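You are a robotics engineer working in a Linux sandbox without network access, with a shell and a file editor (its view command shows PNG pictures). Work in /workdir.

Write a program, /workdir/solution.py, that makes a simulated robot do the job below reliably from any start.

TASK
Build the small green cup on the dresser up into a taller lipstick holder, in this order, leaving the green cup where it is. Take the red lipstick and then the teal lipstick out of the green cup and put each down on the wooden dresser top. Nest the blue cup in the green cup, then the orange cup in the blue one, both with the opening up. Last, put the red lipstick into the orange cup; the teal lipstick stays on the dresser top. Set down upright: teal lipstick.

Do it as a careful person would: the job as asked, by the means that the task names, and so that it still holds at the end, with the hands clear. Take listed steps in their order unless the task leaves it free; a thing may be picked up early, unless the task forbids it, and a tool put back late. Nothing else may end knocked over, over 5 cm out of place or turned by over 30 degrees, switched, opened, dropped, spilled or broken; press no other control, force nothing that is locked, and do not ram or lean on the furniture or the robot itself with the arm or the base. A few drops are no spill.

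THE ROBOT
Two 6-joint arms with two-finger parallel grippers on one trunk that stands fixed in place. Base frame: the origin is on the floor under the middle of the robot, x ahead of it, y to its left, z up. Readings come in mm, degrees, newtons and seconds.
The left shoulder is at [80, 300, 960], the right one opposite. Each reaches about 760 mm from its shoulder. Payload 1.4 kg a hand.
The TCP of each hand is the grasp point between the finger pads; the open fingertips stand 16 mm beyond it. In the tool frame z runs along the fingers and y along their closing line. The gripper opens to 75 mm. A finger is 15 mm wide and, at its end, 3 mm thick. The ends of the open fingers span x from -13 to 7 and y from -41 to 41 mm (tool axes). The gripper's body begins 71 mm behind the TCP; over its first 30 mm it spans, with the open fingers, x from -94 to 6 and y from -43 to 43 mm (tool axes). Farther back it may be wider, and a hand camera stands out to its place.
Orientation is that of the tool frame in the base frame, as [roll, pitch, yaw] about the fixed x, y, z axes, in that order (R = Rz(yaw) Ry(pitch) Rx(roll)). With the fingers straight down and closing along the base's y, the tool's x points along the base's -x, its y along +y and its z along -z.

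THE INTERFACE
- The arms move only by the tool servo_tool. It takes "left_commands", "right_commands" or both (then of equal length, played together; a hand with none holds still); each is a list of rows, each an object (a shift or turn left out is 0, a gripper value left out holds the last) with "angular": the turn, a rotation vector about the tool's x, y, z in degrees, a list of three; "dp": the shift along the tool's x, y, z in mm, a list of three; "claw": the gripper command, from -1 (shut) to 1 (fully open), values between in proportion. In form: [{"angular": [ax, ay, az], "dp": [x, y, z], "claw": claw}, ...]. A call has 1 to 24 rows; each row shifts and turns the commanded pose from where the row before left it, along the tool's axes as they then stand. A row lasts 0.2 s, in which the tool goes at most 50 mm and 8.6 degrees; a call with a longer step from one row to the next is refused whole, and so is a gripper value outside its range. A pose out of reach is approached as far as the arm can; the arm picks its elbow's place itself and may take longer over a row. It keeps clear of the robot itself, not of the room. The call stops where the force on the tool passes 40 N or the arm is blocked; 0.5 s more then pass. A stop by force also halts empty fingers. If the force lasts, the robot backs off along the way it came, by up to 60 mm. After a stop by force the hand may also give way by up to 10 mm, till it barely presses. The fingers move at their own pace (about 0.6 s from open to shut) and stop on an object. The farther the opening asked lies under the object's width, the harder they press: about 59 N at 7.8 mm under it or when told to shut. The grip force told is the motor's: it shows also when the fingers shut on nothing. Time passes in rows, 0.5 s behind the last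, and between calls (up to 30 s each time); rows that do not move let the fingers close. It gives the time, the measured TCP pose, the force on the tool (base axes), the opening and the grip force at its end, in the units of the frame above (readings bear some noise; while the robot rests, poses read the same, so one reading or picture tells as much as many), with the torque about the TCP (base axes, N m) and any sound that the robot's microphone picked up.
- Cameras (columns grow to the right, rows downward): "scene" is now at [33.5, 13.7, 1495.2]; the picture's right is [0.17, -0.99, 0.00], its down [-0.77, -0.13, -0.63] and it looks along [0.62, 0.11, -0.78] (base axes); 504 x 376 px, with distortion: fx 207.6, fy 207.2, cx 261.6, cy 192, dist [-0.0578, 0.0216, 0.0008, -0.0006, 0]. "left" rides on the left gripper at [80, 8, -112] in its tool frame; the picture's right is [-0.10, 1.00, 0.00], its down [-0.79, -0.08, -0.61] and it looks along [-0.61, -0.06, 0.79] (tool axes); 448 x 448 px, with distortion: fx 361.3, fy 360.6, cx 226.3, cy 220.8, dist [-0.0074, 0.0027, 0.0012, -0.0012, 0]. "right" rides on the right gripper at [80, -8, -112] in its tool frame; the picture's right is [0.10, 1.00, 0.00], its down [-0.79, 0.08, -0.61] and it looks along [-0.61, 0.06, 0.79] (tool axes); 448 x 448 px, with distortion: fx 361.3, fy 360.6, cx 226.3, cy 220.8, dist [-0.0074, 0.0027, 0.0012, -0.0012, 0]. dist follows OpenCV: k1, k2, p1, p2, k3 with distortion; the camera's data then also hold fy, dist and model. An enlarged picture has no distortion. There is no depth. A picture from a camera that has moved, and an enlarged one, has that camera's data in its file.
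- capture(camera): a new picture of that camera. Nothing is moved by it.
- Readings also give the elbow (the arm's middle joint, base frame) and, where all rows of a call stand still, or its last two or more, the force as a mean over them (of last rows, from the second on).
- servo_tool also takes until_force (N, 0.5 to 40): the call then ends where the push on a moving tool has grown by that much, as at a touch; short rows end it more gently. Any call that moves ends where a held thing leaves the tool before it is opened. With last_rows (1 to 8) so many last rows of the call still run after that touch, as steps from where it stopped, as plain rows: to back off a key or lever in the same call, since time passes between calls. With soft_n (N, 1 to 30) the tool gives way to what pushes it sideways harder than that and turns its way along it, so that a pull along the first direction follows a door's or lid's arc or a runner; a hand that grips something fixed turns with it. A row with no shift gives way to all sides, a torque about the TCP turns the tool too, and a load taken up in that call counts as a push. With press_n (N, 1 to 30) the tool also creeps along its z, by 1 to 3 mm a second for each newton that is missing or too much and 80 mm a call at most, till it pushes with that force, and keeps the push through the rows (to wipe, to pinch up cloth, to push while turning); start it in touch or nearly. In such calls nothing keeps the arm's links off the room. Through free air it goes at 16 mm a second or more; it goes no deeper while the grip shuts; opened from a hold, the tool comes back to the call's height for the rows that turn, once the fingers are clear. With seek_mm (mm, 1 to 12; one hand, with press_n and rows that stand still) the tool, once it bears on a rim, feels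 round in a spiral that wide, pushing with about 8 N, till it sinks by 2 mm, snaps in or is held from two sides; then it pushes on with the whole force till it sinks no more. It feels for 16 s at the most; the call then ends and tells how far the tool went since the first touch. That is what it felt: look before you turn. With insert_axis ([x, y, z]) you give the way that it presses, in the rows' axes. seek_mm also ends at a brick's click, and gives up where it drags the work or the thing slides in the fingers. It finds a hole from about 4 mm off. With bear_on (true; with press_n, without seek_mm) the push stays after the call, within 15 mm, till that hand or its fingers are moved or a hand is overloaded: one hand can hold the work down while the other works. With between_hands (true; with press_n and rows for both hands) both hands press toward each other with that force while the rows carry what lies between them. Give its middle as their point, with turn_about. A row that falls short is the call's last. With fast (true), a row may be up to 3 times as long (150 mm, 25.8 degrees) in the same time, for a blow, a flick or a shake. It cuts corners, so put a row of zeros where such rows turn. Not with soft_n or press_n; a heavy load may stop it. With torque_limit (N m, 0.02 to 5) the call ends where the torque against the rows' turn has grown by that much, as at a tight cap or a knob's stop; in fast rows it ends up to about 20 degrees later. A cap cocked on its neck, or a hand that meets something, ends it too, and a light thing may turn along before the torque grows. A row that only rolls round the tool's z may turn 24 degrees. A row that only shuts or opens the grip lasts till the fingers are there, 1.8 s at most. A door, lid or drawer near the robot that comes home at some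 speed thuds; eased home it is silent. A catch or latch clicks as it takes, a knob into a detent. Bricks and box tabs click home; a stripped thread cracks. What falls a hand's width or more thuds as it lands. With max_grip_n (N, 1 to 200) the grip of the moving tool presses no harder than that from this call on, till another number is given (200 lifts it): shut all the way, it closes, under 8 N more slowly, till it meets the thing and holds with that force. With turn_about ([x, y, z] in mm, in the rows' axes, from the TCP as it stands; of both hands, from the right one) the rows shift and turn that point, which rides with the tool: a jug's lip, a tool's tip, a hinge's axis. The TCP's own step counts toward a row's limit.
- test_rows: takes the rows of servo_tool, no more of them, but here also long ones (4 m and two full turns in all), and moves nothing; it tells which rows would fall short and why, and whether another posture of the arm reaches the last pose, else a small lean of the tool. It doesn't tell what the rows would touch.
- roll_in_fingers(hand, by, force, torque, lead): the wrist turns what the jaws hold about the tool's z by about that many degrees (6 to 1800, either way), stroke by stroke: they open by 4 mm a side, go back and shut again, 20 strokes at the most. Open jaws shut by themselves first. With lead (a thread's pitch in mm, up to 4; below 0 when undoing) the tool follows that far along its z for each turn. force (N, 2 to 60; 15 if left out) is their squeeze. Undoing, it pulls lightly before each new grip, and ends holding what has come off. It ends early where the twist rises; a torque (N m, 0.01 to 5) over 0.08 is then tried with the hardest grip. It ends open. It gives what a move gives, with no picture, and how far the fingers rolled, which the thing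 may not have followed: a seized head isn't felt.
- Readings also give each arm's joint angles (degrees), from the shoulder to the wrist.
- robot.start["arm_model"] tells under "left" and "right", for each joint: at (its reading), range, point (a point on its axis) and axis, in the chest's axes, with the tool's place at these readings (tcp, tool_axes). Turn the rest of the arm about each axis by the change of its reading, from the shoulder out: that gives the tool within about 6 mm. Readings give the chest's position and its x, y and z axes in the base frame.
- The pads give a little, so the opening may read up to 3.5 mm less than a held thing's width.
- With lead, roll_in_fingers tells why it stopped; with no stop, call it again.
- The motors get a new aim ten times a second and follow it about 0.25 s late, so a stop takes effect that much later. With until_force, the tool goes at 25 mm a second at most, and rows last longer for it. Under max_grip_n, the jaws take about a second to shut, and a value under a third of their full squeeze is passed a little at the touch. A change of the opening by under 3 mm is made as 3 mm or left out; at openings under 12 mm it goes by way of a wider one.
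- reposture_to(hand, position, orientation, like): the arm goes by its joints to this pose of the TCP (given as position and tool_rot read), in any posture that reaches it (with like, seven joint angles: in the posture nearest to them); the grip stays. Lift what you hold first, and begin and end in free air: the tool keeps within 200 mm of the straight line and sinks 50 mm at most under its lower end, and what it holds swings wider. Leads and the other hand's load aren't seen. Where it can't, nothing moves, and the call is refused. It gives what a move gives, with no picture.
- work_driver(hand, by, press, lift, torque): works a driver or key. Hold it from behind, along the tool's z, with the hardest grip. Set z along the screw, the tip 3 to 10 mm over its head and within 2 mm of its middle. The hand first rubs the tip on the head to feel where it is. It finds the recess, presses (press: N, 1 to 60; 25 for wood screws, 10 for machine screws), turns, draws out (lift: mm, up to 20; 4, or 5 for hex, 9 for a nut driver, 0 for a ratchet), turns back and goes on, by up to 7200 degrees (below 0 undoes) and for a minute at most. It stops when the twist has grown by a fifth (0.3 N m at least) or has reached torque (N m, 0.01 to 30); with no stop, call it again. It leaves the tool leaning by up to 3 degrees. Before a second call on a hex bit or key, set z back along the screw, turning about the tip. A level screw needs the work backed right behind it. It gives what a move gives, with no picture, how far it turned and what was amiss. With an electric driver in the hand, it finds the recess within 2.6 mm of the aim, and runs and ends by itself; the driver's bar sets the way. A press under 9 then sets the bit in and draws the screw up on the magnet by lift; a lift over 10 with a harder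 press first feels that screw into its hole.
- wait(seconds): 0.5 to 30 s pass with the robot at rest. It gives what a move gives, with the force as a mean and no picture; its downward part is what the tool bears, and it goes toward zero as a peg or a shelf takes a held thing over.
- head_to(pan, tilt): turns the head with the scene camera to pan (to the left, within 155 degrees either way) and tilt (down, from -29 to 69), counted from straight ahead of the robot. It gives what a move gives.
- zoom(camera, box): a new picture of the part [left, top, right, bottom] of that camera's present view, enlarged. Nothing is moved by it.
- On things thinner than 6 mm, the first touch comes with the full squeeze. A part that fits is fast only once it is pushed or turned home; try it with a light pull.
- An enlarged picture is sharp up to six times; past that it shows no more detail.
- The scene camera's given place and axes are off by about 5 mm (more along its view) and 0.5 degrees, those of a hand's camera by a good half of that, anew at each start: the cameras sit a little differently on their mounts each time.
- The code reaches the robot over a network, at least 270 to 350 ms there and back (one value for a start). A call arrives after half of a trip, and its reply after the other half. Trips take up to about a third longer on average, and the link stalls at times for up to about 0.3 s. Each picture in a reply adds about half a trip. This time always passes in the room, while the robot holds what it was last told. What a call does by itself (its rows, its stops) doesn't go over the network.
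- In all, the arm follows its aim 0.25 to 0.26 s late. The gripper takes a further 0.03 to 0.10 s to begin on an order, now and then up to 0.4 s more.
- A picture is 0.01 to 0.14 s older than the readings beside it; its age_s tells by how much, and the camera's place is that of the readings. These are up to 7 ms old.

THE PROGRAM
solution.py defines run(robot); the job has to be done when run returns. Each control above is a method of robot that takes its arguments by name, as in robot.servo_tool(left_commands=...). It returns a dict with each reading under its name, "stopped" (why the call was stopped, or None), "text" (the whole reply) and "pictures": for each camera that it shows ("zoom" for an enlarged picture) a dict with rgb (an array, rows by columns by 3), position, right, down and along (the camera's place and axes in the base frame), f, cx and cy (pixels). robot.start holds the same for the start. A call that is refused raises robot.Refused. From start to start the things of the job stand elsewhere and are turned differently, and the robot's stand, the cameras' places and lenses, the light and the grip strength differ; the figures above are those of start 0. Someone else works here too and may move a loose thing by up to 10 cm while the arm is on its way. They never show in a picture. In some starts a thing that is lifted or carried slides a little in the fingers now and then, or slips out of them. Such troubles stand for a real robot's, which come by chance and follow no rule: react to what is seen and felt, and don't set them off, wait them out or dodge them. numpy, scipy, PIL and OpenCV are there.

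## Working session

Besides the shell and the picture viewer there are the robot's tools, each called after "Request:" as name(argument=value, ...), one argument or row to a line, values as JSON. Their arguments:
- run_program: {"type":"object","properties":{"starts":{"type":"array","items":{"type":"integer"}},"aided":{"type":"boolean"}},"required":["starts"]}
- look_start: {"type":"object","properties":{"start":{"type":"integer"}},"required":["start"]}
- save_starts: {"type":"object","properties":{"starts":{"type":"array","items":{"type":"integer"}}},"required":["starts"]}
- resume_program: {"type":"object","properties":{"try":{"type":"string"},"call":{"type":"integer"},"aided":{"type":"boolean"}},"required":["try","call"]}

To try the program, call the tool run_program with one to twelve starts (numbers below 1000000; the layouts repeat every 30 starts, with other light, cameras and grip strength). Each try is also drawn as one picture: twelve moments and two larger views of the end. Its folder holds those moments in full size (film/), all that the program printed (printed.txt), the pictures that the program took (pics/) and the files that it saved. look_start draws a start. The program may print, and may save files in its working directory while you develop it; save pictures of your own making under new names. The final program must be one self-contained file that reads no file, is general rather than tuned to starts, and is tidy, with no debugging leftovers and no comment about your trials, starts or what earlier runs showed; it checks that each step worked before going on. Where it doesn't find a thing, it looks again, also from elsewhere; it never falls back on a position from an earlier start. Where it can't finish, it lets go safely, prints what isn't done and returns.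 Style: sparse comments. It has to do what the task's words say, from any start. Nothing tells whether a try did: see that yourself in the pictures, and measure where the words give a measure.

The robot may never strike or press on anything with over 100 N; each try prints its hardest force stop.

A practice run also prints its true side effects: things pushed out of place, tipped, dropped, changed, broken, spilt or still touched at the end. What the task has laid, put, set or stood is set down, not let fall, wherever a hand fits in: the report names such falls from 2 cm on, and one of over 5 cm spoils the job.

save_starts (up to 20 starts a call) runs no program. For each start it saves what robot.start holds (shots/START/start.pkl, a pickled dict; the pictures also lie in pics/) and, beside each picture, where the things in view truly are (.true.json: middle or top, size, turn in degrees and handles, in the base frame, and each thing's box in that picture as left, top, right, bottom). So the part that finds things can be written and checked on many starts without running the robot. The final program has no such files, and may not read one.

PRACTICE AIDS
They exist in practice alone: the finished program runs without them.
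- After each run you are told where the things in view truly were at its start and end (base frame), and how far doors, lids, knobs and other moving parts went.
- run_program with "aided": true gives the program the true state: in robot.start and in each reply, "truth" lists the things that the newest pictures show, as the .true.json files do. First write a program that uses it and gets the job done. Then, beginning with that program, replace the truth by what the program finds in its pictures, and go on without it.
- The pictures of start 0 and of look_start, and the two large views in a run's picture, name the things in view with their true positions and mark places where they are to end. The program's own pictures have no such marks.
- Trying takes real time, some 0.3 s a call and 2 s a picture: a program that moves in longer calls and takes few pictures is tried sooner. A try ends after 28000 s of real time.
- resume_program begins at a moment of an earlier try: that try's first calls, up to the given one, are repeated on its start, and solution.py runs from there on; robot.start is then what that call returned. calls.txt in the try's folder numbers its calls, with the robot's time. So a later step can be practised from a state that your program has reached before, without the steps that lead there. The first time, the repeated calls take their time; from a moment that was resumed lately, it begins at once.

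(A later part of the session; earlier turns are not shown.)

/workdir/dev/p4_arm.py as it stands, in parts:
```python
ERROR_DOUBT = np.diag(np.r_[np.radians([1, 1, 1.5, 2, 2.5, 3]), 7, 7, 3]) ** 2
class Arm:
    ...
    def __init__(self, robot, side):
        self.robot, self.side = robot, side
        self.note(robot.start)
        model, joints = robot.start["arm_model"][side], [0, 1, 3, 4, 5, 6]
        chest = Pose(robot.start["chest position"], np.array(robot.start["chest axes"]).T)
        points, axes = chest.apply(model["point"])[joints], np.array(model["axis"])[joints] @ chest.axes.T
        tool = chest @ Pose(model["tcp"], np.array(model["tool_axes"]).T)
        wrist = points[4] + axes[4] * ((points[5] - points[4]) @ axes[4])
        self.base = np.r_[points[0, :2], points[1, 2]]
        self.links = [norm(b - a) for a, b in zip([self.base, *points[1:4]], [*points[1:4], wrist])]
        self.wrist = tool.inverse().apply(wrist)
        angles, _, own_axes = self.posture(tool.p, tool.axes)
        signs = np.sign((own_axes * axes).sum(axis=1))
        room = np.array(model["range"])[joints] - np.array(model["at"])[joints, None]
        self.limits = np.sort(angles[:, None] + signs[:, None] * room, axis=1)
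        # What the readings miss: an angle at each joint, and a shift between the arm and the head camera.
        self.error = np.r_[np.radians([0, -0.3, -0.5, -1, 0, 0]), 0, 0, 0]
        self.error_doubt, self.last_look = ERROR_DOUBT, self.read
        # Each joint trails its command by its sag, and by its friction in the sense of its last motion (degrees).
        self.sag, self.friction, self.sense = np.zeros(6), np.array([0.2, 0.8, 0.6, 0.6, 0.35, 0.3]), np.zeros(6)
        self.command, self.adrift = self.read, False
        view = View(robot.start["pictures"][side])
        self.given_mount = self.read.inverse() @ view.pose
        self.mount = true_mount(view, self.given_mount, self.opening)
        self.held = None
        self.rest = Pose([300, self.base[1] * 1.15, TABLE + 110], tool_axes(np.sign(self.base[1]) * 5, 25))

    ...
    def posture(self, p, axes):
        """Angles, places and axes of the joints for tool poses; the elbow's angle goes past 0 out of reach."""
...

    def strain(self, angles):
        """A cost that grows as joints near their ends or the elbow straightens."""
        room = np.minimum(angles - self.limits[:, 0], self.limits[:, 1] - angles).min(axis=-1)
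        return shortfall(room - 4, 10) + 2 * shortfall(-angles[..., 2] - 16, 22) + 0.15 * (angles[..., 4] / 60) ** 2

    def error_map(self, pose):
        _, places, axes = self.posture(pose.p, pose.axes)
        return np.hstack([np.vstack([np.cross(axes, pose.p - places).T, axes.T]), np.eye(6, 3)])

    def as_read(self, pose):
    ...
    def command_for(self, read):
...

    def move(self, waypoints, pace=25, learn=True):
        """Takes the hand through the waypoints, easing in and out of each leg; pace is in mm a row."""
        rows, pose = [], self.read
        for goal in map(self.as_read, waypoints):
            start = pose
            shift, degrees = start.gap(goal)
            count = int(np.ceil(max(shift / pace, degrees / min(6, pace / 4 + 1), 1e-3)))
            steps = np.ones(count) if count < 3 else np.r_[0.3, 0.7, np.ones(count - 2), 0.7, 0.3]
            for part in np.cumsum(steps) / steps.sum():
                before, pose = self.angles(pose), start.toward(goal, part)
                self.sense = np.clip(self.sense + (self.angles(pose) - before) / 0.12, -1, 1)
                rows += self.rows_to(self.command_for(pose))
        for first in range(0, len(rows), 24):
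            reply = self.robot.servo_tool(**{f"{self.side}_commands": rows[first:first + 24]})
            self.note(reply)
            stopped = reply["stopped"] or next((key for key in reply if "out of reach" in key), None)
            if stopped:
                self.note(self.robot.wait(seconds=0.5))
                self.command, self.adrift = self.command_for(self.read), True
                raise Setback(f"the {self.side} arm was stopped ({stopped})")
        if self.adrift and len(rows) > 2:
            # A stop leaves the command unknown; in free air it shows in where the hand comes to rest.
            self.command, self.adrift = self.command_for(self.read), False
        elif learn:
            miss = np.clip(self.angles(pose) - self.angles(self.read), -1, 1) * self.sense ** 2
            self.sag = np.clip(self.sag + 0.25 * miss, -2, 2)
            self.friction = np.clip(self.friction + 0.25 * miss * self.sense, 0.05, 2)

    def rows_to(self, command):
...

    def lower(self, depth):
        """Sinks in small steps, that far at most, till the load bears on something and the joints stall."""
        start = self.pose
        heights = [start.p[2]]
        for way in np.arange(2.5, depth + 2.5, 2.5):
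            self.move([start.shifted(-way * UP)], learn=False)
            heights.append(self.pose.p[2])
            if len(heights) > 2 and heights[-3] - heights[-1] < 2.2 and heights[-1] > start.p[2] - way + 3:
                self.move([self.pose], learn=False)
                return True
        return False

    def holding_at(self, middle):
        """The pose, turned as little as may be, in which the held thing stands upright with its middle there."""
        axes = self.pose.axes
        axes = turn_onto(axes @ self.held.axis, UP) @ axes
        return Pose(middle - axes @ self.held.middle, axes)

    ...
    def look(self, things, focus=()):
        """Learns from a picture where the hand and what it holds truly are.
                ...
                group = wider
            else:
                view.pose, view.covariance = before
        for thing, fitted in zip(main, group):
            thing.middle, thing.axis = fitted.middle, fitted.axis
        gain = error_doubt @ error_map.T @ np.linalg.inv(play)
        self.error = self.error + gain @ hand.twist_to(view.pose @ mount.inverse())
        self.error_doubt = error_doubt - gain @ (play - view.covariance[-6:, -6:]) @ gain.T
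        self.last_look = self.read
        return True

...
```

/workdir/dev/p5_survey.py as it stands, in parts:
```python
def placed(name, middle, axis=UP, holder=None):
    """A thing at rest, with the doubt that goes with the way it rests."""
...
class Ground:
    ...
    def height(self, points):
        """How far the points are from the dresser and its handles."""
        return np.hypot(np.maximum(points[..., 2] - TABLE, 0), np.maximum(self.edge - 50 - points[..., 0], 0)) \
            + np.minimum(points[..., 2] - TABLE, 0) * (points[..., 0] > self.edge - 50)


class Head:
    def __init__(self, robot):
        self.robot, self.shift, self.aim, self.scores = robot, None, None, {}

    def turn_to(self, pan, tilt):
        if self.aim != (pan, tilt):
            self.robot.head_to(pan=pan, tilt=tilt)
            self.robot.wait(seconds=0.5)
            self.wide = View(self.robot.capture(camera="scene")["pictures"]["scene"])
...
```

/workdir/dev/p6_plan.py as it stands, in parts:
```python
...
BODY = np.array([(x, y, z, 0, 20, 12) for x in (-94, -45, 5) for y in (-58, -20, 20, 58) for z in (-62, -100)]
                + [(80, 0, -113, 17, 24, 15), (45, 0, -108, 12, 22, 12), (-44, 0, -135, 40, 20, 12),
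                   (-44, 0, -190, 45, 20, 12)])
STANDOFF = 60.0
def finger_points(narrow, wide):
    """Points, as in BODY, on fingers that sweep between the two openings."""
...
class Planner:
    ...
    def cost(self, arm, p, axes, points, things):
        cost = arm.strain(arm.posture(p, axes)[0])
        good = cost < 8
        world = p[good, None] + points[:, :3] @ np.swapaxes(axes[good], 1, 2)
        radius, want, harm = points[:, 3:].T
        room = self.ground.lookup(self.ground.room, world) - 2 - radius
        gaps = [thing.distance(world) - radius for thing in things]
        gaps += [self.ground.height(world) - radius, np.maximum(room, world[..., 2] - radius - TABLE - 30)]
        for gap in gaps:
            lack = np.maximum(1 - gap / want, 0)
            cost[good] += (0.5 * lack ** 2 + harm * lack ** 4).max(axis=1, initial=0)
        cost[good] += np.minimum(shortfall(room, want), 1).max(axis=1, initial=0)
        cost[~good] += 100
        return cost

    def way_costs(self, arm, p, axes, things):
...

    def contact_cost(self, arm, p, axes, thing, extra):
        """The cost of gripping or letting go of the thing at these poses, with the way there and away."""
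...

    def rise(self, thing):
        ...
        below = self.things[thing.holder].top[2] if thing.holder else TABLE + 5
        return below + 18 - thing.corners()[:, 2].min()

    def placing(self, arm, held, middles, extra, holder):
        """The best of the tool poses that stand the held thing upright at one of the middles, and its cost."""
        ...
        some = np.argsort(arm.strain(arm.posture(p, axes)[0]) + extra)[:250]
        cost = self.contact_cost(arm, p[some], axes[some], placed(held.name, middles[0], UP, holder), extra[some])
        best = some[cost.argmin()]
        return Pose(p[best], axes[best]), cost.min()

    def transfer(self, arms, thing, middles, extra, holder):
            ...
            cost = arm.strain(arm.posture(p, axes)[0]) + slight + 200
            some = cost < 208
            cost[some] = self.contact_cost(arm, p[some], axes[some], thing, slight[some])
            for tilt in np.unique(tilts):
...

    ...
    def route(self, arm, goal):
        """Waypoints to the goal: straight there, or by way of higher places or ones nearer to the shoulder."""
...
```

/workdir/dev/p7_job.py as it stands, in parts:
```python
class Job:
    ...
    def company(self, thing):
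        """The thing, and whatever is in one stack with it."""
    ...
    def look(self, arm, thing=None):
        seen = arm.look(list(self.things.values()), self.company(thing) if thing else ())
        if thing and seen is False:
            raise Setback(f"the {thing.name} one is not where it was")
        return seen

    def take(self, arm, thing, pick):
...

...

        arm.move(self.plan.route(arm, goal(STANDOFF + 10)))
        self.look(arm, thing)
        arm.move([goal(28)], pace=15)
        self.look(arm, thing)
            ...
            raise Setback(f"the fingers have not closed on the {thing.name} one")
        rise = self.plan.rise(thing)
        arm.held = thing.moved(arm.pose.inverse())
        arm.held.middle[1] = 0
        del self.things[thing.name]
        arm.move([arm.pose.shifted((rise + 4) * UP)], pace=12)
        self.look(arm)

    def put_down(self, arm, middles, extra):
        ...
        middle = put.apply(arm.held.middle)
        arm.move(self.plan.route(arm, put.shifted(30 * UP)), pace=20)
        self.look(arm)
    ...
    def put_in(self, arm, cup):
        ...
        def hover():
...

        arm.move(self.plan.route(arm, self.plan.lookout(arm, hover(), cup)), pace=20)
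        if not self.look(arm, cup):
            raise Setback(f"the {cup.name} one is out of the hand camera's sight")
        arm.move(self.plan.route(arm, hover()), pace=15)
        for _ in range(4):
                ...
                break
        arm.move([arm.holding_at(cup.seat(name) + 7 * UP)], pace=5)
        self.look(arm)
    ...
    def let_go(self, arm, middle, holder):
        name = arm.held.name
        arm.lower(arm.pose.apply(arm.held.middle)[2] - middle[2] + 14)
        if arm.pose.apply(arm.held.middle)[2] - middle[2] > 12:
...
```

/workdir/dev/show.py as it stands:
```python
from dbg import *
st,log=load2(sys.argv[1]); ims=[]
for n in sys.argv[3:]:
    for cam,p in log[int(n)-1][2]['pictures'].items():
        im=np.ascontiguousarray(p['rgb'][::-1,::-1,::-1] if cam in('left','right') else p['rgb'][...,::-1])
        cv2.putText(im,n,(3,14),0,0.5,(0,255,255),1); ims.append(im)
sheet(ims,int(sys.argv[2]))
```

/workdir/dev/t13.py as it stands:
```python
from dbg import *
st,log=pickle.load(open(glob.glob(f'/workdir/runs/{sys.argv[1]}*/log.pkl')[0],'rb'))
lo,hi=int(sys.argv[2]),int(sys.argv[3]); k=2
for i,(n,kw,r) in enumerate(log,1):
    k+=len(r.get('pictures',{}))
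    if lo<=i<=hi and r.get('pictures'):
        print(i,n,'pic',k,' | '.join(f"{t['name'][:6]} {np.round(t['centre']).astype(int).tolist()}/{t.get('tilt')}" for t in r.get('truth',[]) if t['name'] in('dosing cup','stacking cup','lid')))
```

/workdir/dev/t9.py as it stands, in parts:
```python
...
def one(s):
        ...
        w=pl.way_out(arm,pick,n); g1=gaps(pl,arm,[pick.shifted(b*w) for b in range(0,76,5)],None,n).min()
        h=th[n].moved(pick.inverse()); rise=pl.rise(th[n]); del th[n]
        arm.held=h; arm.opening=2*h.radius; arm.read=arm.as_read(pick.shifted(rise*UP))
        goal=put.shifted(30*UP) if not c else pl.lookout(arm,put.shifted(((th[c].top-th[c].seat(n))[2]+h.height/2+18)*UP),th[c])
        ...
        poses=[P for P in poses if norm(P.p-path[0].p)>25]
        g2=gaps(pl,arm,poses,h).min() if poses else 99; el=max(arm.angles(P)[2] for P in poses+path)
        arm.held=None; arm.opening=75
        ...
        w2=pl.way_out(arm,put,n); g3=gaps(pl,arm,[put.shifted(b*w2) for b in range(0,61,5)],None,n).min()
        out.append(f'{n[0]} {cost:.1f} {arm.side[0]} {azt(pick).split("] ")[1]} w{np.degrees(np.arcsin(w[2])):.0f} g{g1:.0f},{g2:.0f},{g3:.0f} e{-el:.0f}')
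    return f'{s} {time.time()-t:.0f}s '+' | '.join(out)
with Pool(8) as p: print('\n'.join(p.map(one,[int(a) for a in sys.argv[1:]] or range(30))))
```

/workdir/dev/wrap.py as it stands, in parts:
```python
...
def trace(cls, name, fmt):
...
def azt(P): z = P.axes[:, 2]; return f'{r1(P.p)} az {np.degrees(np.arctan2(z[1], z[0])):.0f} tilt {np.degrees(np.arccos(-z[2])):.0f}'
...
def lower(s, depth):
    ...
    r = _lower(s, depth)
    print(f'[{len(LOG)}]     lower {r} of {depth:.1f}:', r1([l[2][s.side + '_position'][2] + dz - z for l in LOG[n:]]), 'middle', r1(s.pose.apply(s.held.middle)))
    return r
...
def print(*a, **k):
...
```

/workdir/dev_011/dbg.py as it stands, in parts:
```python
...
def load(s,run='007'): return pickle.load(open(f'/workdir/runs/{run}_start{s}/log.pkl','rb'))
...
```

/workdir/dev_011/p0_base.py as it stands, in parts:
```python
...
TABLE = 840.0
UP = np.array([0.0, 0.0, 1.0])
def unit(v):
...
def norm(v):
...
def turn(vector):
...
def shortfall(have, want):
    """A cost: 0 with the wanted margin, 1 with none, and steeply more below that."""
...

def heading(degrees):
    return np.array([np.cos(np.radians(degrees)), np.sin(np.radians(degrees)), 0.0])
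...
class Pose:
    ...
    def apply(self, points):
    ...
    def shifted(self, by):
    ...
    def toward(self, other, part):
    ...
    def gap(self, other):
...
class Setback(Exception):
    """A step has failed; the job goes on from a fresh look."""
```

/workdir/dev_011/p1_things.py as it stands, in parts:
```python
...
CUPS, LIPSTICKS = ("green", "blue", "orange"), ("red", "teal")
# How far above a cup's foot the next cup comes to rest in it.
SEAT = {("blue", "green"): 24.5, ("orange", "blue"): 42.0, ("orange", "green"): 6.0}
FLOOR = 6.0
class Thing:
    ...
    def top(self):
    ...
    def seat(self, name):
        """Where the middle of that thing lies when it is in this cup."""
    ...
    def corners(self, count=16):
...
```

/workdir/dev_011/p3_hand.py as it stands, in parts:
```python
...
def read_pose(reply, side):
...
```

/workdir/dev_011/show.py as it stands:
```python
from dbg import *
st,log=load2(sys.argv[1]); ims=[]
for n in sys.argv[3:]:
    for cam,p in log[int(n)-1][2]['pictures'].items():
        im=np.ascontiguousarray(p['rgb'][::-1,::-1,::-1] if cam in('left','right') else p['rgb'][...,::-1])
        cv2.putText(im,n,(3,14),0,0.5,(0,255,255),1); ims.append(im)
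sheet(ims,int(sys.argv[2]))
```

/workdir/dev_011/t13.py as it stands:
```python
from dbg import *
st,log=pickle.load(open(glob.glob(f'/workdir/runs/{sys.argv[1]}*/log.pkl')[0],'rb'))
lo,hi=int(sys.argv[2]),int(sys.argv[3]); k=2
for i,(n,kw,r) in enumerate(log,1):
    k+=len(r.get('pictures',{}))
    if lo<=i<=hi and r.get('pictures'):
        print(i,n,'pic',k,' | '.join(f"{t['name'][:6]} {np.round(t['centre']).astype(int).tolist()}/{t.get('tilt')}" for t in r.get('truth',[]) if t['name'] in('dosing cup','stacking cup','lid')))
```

```bash
cd /workdir/dev; cat > mv.py <<'E'
# prints when cups that are not in the hand move
import pickle,glob,sys,numpy as np,re
for d in sorted(glob.glob(f'/workdir/runs/{sys.argv[1]}*')):
    st,log=pickle.load(open(d+'/log.pkl','rb')); tr=open(d+'/trace.txt').read()
    ev=[(int(a),b[0]+(c[0] if b=='took' else '')) for a,b,c in re.findall(r'\[(\d+)\] (took|let) (\w+)',tr)]
    last=None; out=[]
    for i,(n,kw,r) in enumerate(log,1):
        g=[t for t in r.get('truth',[]) if t['name']=='stacking cup' and min(t['size'][:2])>62] if r.get('pictures') else []
        if g:
            c=np.array(g[0]['centre'],float)
            if last is not None and np.linalg.norm(c-last)>1.5:
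                k=sum(e[0]<i for e in ev)
                out.append(f"{i}({['tR','pR','tT','pT','tB','pB','tO','pO','tR2','pR2','end'][min(k,10)]}){np.round(c-last).astype(int).tolist()}"); last=c
            if last is None: last=c
    print(d.split('/')[-1],' '.join(out))
E
python3 mv.py 012; grep -v "survey" ../runs/012_start8/trace.txt | sed -n '/took blue/,$p' | head -9 | cut -c1-220;  python3 t12.py 012_start8 80 86 | cut -c1-200; python3 t13.py 012_start8 76 90; python3 t12.py 012_start2 16 18 | cut -c1-200
```

```text
012_start1 47(tT)[-1, -2, 0] 96(tO)[2, -3, 0] 133(tR2)[2, -1, 0]
012_start18 83(pB)[-1, -2, 0] 93(tO)[1, -3, 0] 125(tR2)[3, 1, 0]
012_start2 
012_start23 45(tT)[-1, -2, 0] 92(tO)[3, -2, 0]
012_start24 47(tT)[1, -3, 0] 92(pB)[0, -2, 0] 135(tR2)[2, 1, 0]
012_start29 83(pB)[0, -2, 0] 132(tR2)[0, -2, 0]
012_start3 92(tO)[6, -2, 0] 126(tR2)[3, 1, 0]
012_start4 21(tR)[-3, 1, 0] 91(pB)[-3, 1, 0] 99(tO)[2, 0, 0] 133(tR2)[2, -1, 0]
012_start5 46(tT)[-3, 1, 0] 87(tO)[0, -2, 0] 126(tR2)[2, -1, 0]
012_start6 49(tT)[-1, -2, 0] 100(tO)[2, 1, 0]
012_start7 100(tO)[5, -4, 0]
012_start8 25(tR)[-2, -3, 0] 55(pT)[-6, 48, 4] 69(tB)[-6, -25, 0]
[82] took blue right [508.0, 108.1, 891.2] az 30 tilt 65 opening 56.4
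[83]     move 1 miss [-1.4, -1.5, -4.3] 0.4
[84]   look True [521.3, 60.3, 939.2] az 68 tilt 65 err [-17.9, 2.4, 8.9] sc [0.96] chi 2 n [101.0] held [17.8, -1.5, 14.5] lean 2.0 [0.42, 0.56, 2.37, 3.1] TRUE-est [12.6, 8.9, 0.1] tilt 2
  [86] move setback: the right arm was stopped (right hand out of reach, approached as far as the arm can) 
Looking again: the right arm was stopped (right hand out of reach, approached as far as the arm can).
  [88] move setback: the right arm was stopped (right hand out of reach, approached as far as the arm can) 
Looking again: the right arm was stopped (right hand out of reach, approached as far as the arm can).
  [90] move setback: the right arm was stopped (right hand out of reach, approached as far as the arm can) 
Looking again: the right arm was stopped (right hand out of reach, approached as far as the arm can).
80 serv 1 123.2 cmd [527.7 103.4 876.4] read [527.3 105.1 882.5] qlag [-0.2 -0.6  0.2 -0.3 -0.3 -0.4] q [ 43.2  45.5 -71.4  -3.7  10.8   8.8] F [-3.5, -1.9, 0.2] 56.4
81 serv 5 125.1 cmd [529.1 105.3 918.0] read [527.4 103.5 902.4] qlag [-0.0  1.3  0.4 -0.1 -0.3 -0.3] q [ 43.1  47.2 -68.7  -9.1  10.8   8.6] F [-0.5, -0.7, -3.3] 56.4
83 serv 9 128.6 cmd [540.8  60.4 931.7] read [538.7  59.2 932.0] qlag [-0.1 -0.8  1.5 -1.0 -0.5 -0.3] q [ 28.3  48.6 -65.1 -17.0 -35.9 -14.3] F [-5.5, -2.6, -0.6] 56.4
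85 serv 14 132.5 cmd [632.4 113.9 929.7] read [615.4  97.5 974.3] qlag [ 0.5 -5.1 19.3  3.8  0.4  0.3] q [ 29.7  18.9   0.1 -49.8 -27.5 -10.7] F [-3.4, -3.3, -0.4] 56.4
86 wait 0 133.9 cmd [632.4 113.9 929.7] read [615.1  97.6 971.8] qlag [ 0.5 -4.9 19.2  3.9  0.3  0.3] q [ 29.8  18.7   0.2 -49.9 -27.4 -10.7] F [-2.1, -2.3, 1.8] 56.4
76 capture pic 32 dosing [526, 115, 870]/0 | stacki [624, 92, 869]/83 | stacki [562, -171, 865]/0 | lid [644, 155, 891]/0 | lid [687, -54, 891]/0
79 capture pic 33 dosing [526, 115, 870]/0 | stacki [624, 92, 869]/83 | stacki [562, -171, 865]/0 | lid [644, 155, 891]/0 | lid [687, -54, 891]/0
82 capture pic 34 dosing [526, 114, 889]/1 | stacki [624, 92, 869]/83 | stacki [562, -171, 865]/0 | lid [644, 155, 891]/0 | lid [687, -54, 891]/0
84 capture pic 35 dosing [537, 74, 917]/2 | stacki [624, 92, 869]/83 | stacki [562, -171, 865]/0 | lid [644, 155, 891]/0 | lid [687, -54, 891]/0
16 serv 1 27.4 cmd [658.7 129.0 919.2] read [659.1 130.5 923.3] qlag [-0.1 -0.4  0.1  0.0 -0.0 -0.2] q [-13.1  32.5 -26.4 -53.6  12.8   9.5] F [-3.7, 1.3, 0.0] 20.3
17 serv 8 29.3 cmd [657.2 128.7 999.6] read [658.0 130.4 961.0] qlag [-0.2  0.8 22.3 -6.0 -0.1 -0.4] q [-13.1  26.5  -6.1 -68.0  12.8   9.6] F [3.3, -0.6, 1.5] 20.3
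18 wait 0 30.7 cmd [657.2 128.7 999.6] read [657.6 130.5 959.4] qlag [-0.2  0.6 22.9 -6.3 -0.1 -0.3] q [-13.1  26.7  -6.8 -67.8  12.8   9.6] F [3.2, -1.2, 1.3] 20.3
```

```bash
cd /workdir/dev; sed -n '/let go/,/took blue/p' ../runs/012_start8/trace.txt | grep -v "    move" | head -14 | cut -c1-270; python3 t13.py 012_start8 38 70 | grep -v zoom| cut -c1-150; python3 show.py 012_start8 4 44 46 50 55
```

```text
[38] let go at [680.0, -55.0, 877.5] in None
[43] survey green:None[625.4, 66.1, 864.5]/0/0.97 blue:None[515.7, 112.5, 869.1]/0/0.98 orange:None[552.1, -174.6, 864.1]/0/1.03 teal:green[629.4, 76.8, 883.3]/0/0.98 red:None[675.3, -57.4, 877.4]/0/0.89
[45]   look True [577.9, 118.5, 975.6] az -47 tilt 53 err [-11.3, -0.3, 10.4] sc [0.87, 0.95] chi 5 n [121.0, 56.0]
[47]   look True [605.5, 97.3, 929.8] az -44 tilt 51 err [-13.0, -1.0, 8.4] sc [0.9, 0.87] chi 1 n [170.0, 52.0]
[50]   look True [626.8, 81.0, 912.1] az -45 tilt 50 err [-13.7, -1.5, 7.3] sc [0.96, 0.98] chi 1 n [180.0, 50.0]
[53]   look True [626.9, 81.0, 975.7] az -45 tilt 50 err [-15.0, -0.9, 7.1] sc [0.98] chi 1 n [43.0] held [18.8, 0.0, 23.9] lean 0.5 [0.87, 0.89, 0.7, 0.05] TRUE-est [8.4, 2.4, 0.5] tilt 1
[53] took teal left [623.8, 82.4, 914.6] az -45 tilt 50 opening 20.1
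[55]   look False [624.4, 158.2, 936.4] az -15 tilt 50 err [-14.2, -0.7, 7.0] sc [0.23] chi 0 n [104.0] held [18.8, 0.1, 23.9] lean 0.5 [0.8, 0.8, 0.15, 0.02] TRUE-est [9.3, -0.8, 2.8] tilt 0
[57]   look False [627.0, 156.4, 917.6] az -15 tilt 50 err [-14.1, -0.7, 7.0] sc [0.19] chi 0 n [111.0] held [18.8, 0.1, 23.9] lean 0.7 [0.79, 0.79, 0.08, 0.01] TRUE-est [9.8, 0.9, 3.6] tilt 0
[65]     lower True of 24.4: [-4.7, -7.6, -7.7, -9.3, -13.4, -13.8, -13.7, -13.6] middle [635.2, 155.1, 874.5]
[67] let go at [635.0, 155.0, 877.5] in None
[72] survey green:None[610.3, 89.0, 869.8]/85/0.98 blue:None[515.7, 112.4, 869.1]/0/0.97 orange:None[552.1, -174.6, 864.1]/0/1.03 teal:None[631.7, 152.2, 877.4]/0/0.87 red:None[675.3, -57.4, 877.4]/0/0.90
[74]   look True [453.4, 75.7, 922.4] az 28 tilt 66 err [-18.4, 0.0, 11.1] sc [0.87] chi 0 n [140.0]
[76]   look True [482.7, 96.0, 900.4] az 30 tilt 65 err [-19.3, 2.3, 11.0] sc [0.8] chi 1 n [140.0]
45 capture pic 21 dosing [526, 115, 870]/0 | stacki [636, 69, 865]/0 | stacki [562, -171, 865]/0 | lid [641, 80, 897]/0 | lid [687, -54, 891]/0
47 capture pic 22 dosing [526, 115, 870]/0 | stacki [636, 69, 865]/0 | stacki [562, -171, 865]/0 | lid [641, 80, 897]/0 | lid [687, -54, 891]/0
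50 capture pic 23 dosing [526, 115, 870]/0 | stacki [636, 69, 865]/0 | stacki [562, -171, 865]/0 | lid [641, 80, 897]/0 | lid [687, -54, 891]/0
53 capture pic 24 dosing [526, 115, 870]/0 | stacki [637, 69, 865]/0 | stacki [562, -171, 865]/0 | lid [640, 79, 960]/1 | lid [687, -54, 891]/0
55 capture pic 25 dosing [526, 115, 870]/0 | stacki [630, 117, 869]/83 | stacki [562, -171, 865]/0 | lid [640, 156, 923]/0 | lid [687, -54, 891]/0
57 capture pic 26 dosing [526, 115, 870]/0 | stacki [630, 117, 869]/83 | stacki [562, -171, 865]/0 | lid [643, 156, 905]/0 | lid [687, -54, 891]/0
```

```bash
cd /workdir/dev; grep -n "\[5[24]\]" ../runs/012_start8/trace.txt; cat > t16.py <<'E'
from dbg import *
st,log=pickle.load(open(glob.glob(f'/workdir/runs/{sys.argv[1]}*/log.pkl')[0],'rb')); k=int(sys.argv[2])
cmd={h:read_pose(st,h) for h in('left','right')}
for i,(n,kw,r) in enumerate(log,1):
    if n=='servo_tool':
        h='left' if 'left_commands' in kw else 'right'
        if i==k: print('from cmd',cmd[h].p.round(1),'read',last[h+'_position'])
        for row in kw[h+'_commands']:
            cmd[h]=cmd[h]@Pose(row.get('dp',[0,0,0]),turn(np.radians(row.get('angular',[0,0,0]))))
            if i==k: print(cmd[h].p.round(1),end=' ')
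        if i==k: print('\nread',r[h+'_position'],r['clock']-last['clock'])
        last=r
E
python3 t16.py 012_start8 54; python3 t16.py 011_start23 19; python3 t12.py 012_start8 52 54
```

```text
36:[52]     move 1 miss [1.8, -0.2, -1.9] 0.1
39:[54]     move 2 miss [-2.9, 1.2, -0.6] 0.4
from cmd [641.5  80.8 967.5] read [643.3, 81.4, 970.0]
[642.   89.2 970.8] [642.   99.9 970.7] [642.  114.9 970.6] [642.1 130.  970.6] [642.2 145.1 970.6] [642.3 155.6 970.6] [642.4 160.1 970.5] [642.2 160.1 951. ] [641.6 160.3 924. ] 
read [640.0, 158.4, 929.6] 3.6999999999999886
from cmd [670.4  76.2 993.6] read [670.4, 78.6, 978.9]
[669.5  79.6 982.3] [672.7  85.5 979.8] [677.4  94.  976.3] [682.  102.4 972.8] [686.7 110.8 969.3] [691.4 119.3 965.8] [696.  127.7 950. ] [701.4 135.9 944.3] [707.6 141.1 949.2] [708.7 143.7 947.8] 
read [706.6, 146.3, 949.9] 3.599999999999998
52 serv 8 82.9 cmd [641.5  80.8 967.5] read [643.3  81.4 970.0] qlag [-0.1  0.1 -0.5 -0.1  0.1 -0.1] q [-16.4  31.8 -16.2 -61.3  20.2  18.0] F [6.6, -1.4, 1.4] 20.1
54 serv 9 86.6 cmd [641.6 160.3 924.0] read [640.0 158.4 929.6] qlag [ 0.2 -0.8  0.4  0.0 -0.1 -0.1] q [-13.8  47.6 -54.8 -34.9  -0.3  -0.6] F [6.9, -2.2, 1.7] 20.1
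```

```bash
cd /workdir/dev; python3 show.py 012_start8 3 50 53 55
```

```text
(no output)
```

View /workdir/pics/z.png

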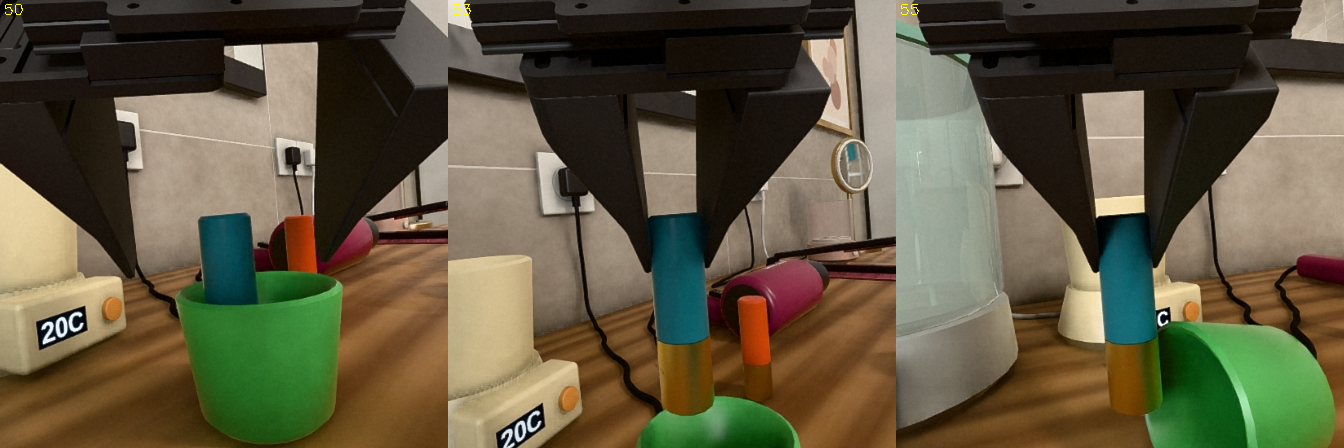

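```bash
cd /workdir/dev; python3 - <<'E'
s=open('p4_arm.py').read()
old=s[s.index("    def strain(self"):s.index("    def error_map")]
new='''    def spare_reach(self, angles):
        """By how many mm the arm could still stretch."""
        elbow = np.radians(angles[..., 2])
        return sum(self.links[1:3]) * np.where(elbow < 0, 1 - np.cos(elbow / 2), -elbow / 12)

    def strain(self, p, axes):
        """A cost of tool poses that grows as joints near their ends or the elbow straightens."""
        angles = self.posture(p - self.error[6:], axes)[0] - np.degrees(self.error[:6])
        room = np.minimum(angles - self.limits[:, 0], self.limits[:, 1] - angles).min(axis=-1)
        return shortfall(room - 4, 10) + risk(self.spare_reach(angles), 42, 10) + 0.15 * (angles[..., 4] / 60) ** 2

'''
s=s.replace(old,new)
old=s[s.index("        rows, pose = [], self.read\n"):s.index("        for first in range(0, len(rows), 24)")]
new='''        rows, pose = [], self.read
        for goal in (self.within_reach(self.as_read(waypoint)) for waypoint in waypoints):
            start, parts = pose, np.linspace(0, 1, 21)
            shift, degrees = start.gap(goal)
            # Joints that turn fast trail unevenly, which takes the hand off its line.
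            swing = np.abs(np.diff([self.angles(start.toward(goal, part))[1:4] for part in parts], axis=0)).max(axis=1)
            times = np.r_[0, np.cumsum(np.maximum(7 * swing, max(shift, 4.5 * degrees, 1e-3) / 20))] / pace
            count = int(np.ceil(times[-1]))
            steps = np.ones(count) if count < 3 else np.r_[0.3, 0.7, np.ones(count - 2), 0.7, 0.3]
            for part in np.interp(np.cumsum(steps) / steps.sum(), times / times[-1], parts):
                before, pose = self.angles(pose), start.toward(goal, part)
                self.sense = np.clip(self.sense + (self.angles(pose) - before) / 0.12, -1, 1)
                rows += self.rows_to(self.command_for(pose))
'''
s=s.replace(old,new)
s=s.replace('''    def move(self, waypoints''','''    def within_reach(self, read):
        angles, places, _ = self.posture(read.p, read.axes)
        return read.shifted(max(5 - self.spare_reach(angles), 0) * unit(places[1] - places[3]))

    def move(self, waypoints''')
old=s[s.index("    def lower(self"):s.index("    def holding_at")]
new='''    def lower(self, depth):
        """Sinks by that much in small steps, or till the load bears on something and the joints stall."""
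        start = self.pose
        heights = [start.p[2]]
        for way in np.arange(2.5, depth + 10, 2.5):
            if heights[-1] < start.p[2] - depth + 1:
                break
            self.move([start.shifted(-way * UP)], learn=False)
            heights.append(self.pose.p[2])
            if len(heights) > 2 and heights[-3] - heights[-1] < 2.2 and heights[-1] > start.p[2] - way + 3:
                self.move([self.pose], learn=False)
                break

'''
s=s.replace(old,new)
open('p4_arm.py','w').write(s)

s=open('p0_base.py').read()
s=s.replace('''def heading(''','''def risk(gap, want, harm):
    """A cost: 0 with the wanted gap, slight down to half of it, and about `harm` with none."""
    lack = np.maximum(1 - gap / want, 0)
    return 0.5 * lack ** 2 + harm * lack ** 4


def heading(''')
open('p0_base.py','w').write(s)

s=open('p6_plan.py').read()
s=s.replace("arm.strain(arm.posture(p, axes)[0])","arm.strain(p, axes)")
s=s.replace('''        for gap in gaps:
            lack = np.maximum(1 - gap / want, 0)
            cost[good] += (0.5 * lack ** 2 + harm * lack ** 4).max(axis=1, initial=0)
''','''        cost[good] += sum(risk(gap, want, harm).max(axis=1, initial=0) for gap in gaps)
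''')
s=s.replace("good = cost < 8","good = cost < 15").replace("some = cost < 208","some = cost < 210")
s=s.replace("return below + 18 - thing","return below + 20 - thing")
open('p6_plan.py','w').write(s)
s=open('p1_things.py').read()
s=s.replace('("orange", "blue"): 42.0','("orange", "blue"): 39.5')
open('p1_things.py','w').write(s)
s=open('t9.py').read()
s=s.replace("el=max(arm.angles(P)[2] for P in poses+path)","el=min(arm.spare_reach(arm.angles(P)) for P in poses+path)").replace("e{-el:.0f}","e{el:.0f}").replace("Pool(8)","Pool(2)")
s=s.replace("return f'{s} {time.time()-t:.0f}s '+' | '.join(out)","return f'{s} '+' | '.join(o for o in out if float(o.split()[1])>0.75 or int(o.split('e')[-1])<24)")
open('t9.py','w').write(s)
E
python3 - <<'E'
from dbg import *
E
OMP_NUM_THREADS=1 python3 t9.py
```

```text
0 r 1.2 l a-30 t65 w25 g30,20,22 e36
1 
2 r 3.2 l a-30 t50 w40 g32,4,23 e14 | o 4.2 l a-38 t65 w51 g7,19,66 e23
3 
4 
5 
6 r 0.8 l a-83 t50 w40 g18,20,23 e28
7 
8 r 0.9 r a23 t70 w20 g17,26,62 e53
9 
10 
11 
12 
13 b 1.2 l a-8 t65 w25 g17,22,32 e76
14 t 0.9 l a-22 t70 w20 g17,29,16 e34
15 
16 r 0.9 l a-60 t65 w25 g28,19,24 e30
17 
18 r 1.3 r a37 t60 w30 g46,16,49 e40
19 
20 
21 
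22 
23 r 2.2 l a-52 t65 w73 g13,20,29 e21
24 r 1.2 l a-30 t65 w25 g30,10,24 e30
25 
26 r 1.1 l a-38 t50 w40 g17,20,25 e24
27 
28 
29 r 1.2 r a37 t60 w30 g46,15,27 e37
```

```bash
cd /workdir/dev; python3 - <<'E'
s=open('p6_plan.py').read()
old=s[s.index("    def contact_cost("):s.index("    def placing(")]
new='''    def contact_cost(self, arm, p, axes, raised, thing, extra):
        """The cost of gripping or letting go of the thing at these poses, with the ways there and away."""
        others, width = self.others(thing.name), 2 * thing.radius
        cost = np.maximum(self.cost(arm, p, axes, np.vstack([finger_points(width, 75), BODY]), others),
                          self.cost(arm, *raised, np.vstack([finger_points(width, width), BODY]), others))
        some = np.argsort(cost + extra)[:200]
        total = np.full(len(p), np.inf)
        total[some] = np.maximum(cost[some], self.way_costs(arm, p[some], axes[some], others).min(axis=0))
        return total + extra

    def rise(self, thing):
        """How far the thing has to be lifted to come clear."""
        below = self.things[thing.holder].top[2] if thing.holder else TABLE + 5
        return below + 22 - thing.corners()[:, 2].min()

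    def lifted(self, p, axes, thing):
        """The poses that lift the thing clear. Leaning a lipstick back on its way out of a cup saves reach."""
        leaning = axes @ turn([0, np.radians(-6 * (thing.name in LIPSTICKS and thing.holder is not None)), 0])
        lever = leaning @ np.swapaxes(axes, -1, -2) @ (p - thing.foot)[..., None]
        return thing.foot + lever[..., 0] + self.rise(thing) * UP, leaning

    def picking(self, arm, p, axes, thing, extra):
        return self.contact_cost(arm, p, axes, self.lifted(p, axes, thing), thing, extra)

'''
s=s.replace(old,new)
s=s.replace('''        cost = self.contact_cost(arm, p[some], axes[some], placed(held.name, middles[0], UP, holder), extra[some])
        best = some[cost.argmin()]
        return Pose(p[best], axes[best]), cost.min()''','''        p, axes, goal = p[some], axes[some], placed(held.name, middles[0], UP, holder)
        cost = self.contact_cost(arm, p, axes, (p + self.rise(goal) * UP, axes), goal, extra[some])
        return Pose(p[cost.argmin()], axes[cost.argmin()]), cost.min()''')
s=s.replace("self.contact_cost(arm, p[some], axes[some], thing, slight[some])","self.picking(arm, p[some], axes[some], thing, slight[some])")
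open('p6_plan.py','w').write(s)
s=open('t9.py').read()
s=s.replace("rise=pl.rise(th[n]); del th[n]","up=Pose(*pl.lifted(pick.p,pick.axes,th[n])); del th[n]").replace("arm.as_read(pick.shifted(rise*UP))","arm.as_read(up)")
s=s.replace("""{azt(pick).split("] ")[1]} w""","""{azt(pick).split("] ")[1]}>{azt(up).split(" t")[1]} w""")
open('t9.py','w').write(s)

s=open('p7_job.py').read()
s=s.replace('''        seen = arm.look(list(self.things.values()), self.company(thing) if thing else ())
''','''        seen = arm.look(list(self.things.values()), self.company(thing) if thing else ())
        for other in self.arms:
            if not other.has_looked:
                other.error[6:] = arm.error[6:]
''')
s=s.replace('''        arm.move(self.plan.route(arm, goal(STANDOFF + 10)))
        self.look(arm, thing)
''','''        def cost():
            return self.plan.picking(arm, goal(0).p[None], pick.axes[None], thing, 0)[0]

        planned = cost()
        arm.move(self.plan.route(arm, goal(STANDOFF + 10)))
        self.look(arm, thing)
        if cost() > 1.5 * planned + 1.5:
            raise Setback(f"the {thing.name} one is harder to reach than it seemed")
''')
s=s.replace('''        rise = self.plan.rise(thing)
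''','''        raised = Pose(*self.plan.lifted(arm.pose.p, arm.pose.axes, thing))
''')
s=s.replace("arm.move([arm.pose.shifted((rise + 4) * UP)], pace=12)","arm.move([raised.shifted(3 * UP)], pace=12)")
s=s.replace("put.shifted(30 * UP)), pace=20)","put.shifted(30 * UP)), pace=14)").replace("hover(), cup)), pace=20)","hover(), cup)), pace=14)").replace("hover()), pace=15)","hover()), pace=12)")
s=s.replace("arm.lower(arm.pose.apply(arm.held.middle)[2] - middle[2] + 14)","arm.lower(arm.pose.apply(arm.held.middle)[2] - middle[2] + (-1 if holder else 8))")
s=s.replace("arm.move([arm.holding_at(cup.seat(name) + 7 * UP)], pace=5)","arm.move([arm.holding_at(cup.seat(name) + 8 * UP)], pace=6)")
open('p7_job.py','w').write(s)
s=open('p4_arm.py').read()
s=s.replace("self.error_doubt, self.last_look = ERROR_DOUBT, self.read","self.error_doubt, self.last_look, self.has_looked = ERROR_DOUBT, self.read, False")
s=s.replace("        self.last_look = self.read\n","        self.last_look, self.has_looked = self.read, True\n")
open('p4_arm.py','w').write(s)
s=open('p5_survey.py').read()
old=s[s.index('        """How far the points are from the dresser'):s.index("class Head")]
new='''        """How far the points are from the dresser top and the handles below it."""
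        gaps = [np.stack([self.edge - out - points[..., 0], points[..., 2] - top]) for out, top in ((12, TABLE), (55, TABLE - 30))]
        return np.min([np.hypot(*np.maximum(gap, 0)) + np.minimum(gap.max(axis=0), 0) for gap in gaps], axis=0)


'''
s=s.replace(old,new)
open('p5_survey.py','w').write(s)
s=open('wrap.py').read()
s=s.replace("lower {r} of","lower of")
open('wrap.py','w').write(s)
E
OMP_NUM_THREADS=1 python3 t9.py 0 2 6 8 13 16 18 23 24 26 29; ./mk.sh
```

```text
0 r 1.2 l a-30 t65>71 w25 g30,21,22 e25
2 r 3.0 l a-30 t50>56 w40 g32,16,23 e24
6 
8 r 1.0 r a23 t70>70 w20 g17,26,62 e53
13 b 1.3 l a-8 t65>65 w25 g17,22,32 e76
16 r 0.8 l a-60 t65>71 w25 g28,20,24 e53
18 r 1.0 r a45 t55>61 w35 g48,16,76 e45
23 r 2.2 l a-52 t65>71 w73 g13,22,29 e45
24 r 1.2 l a-30 t65>71 w25 g30,15,24 e41
26 
29 r 1.3 r a37 t60>66 w30 g46,16,27 e37
1344 ../solution.py
```

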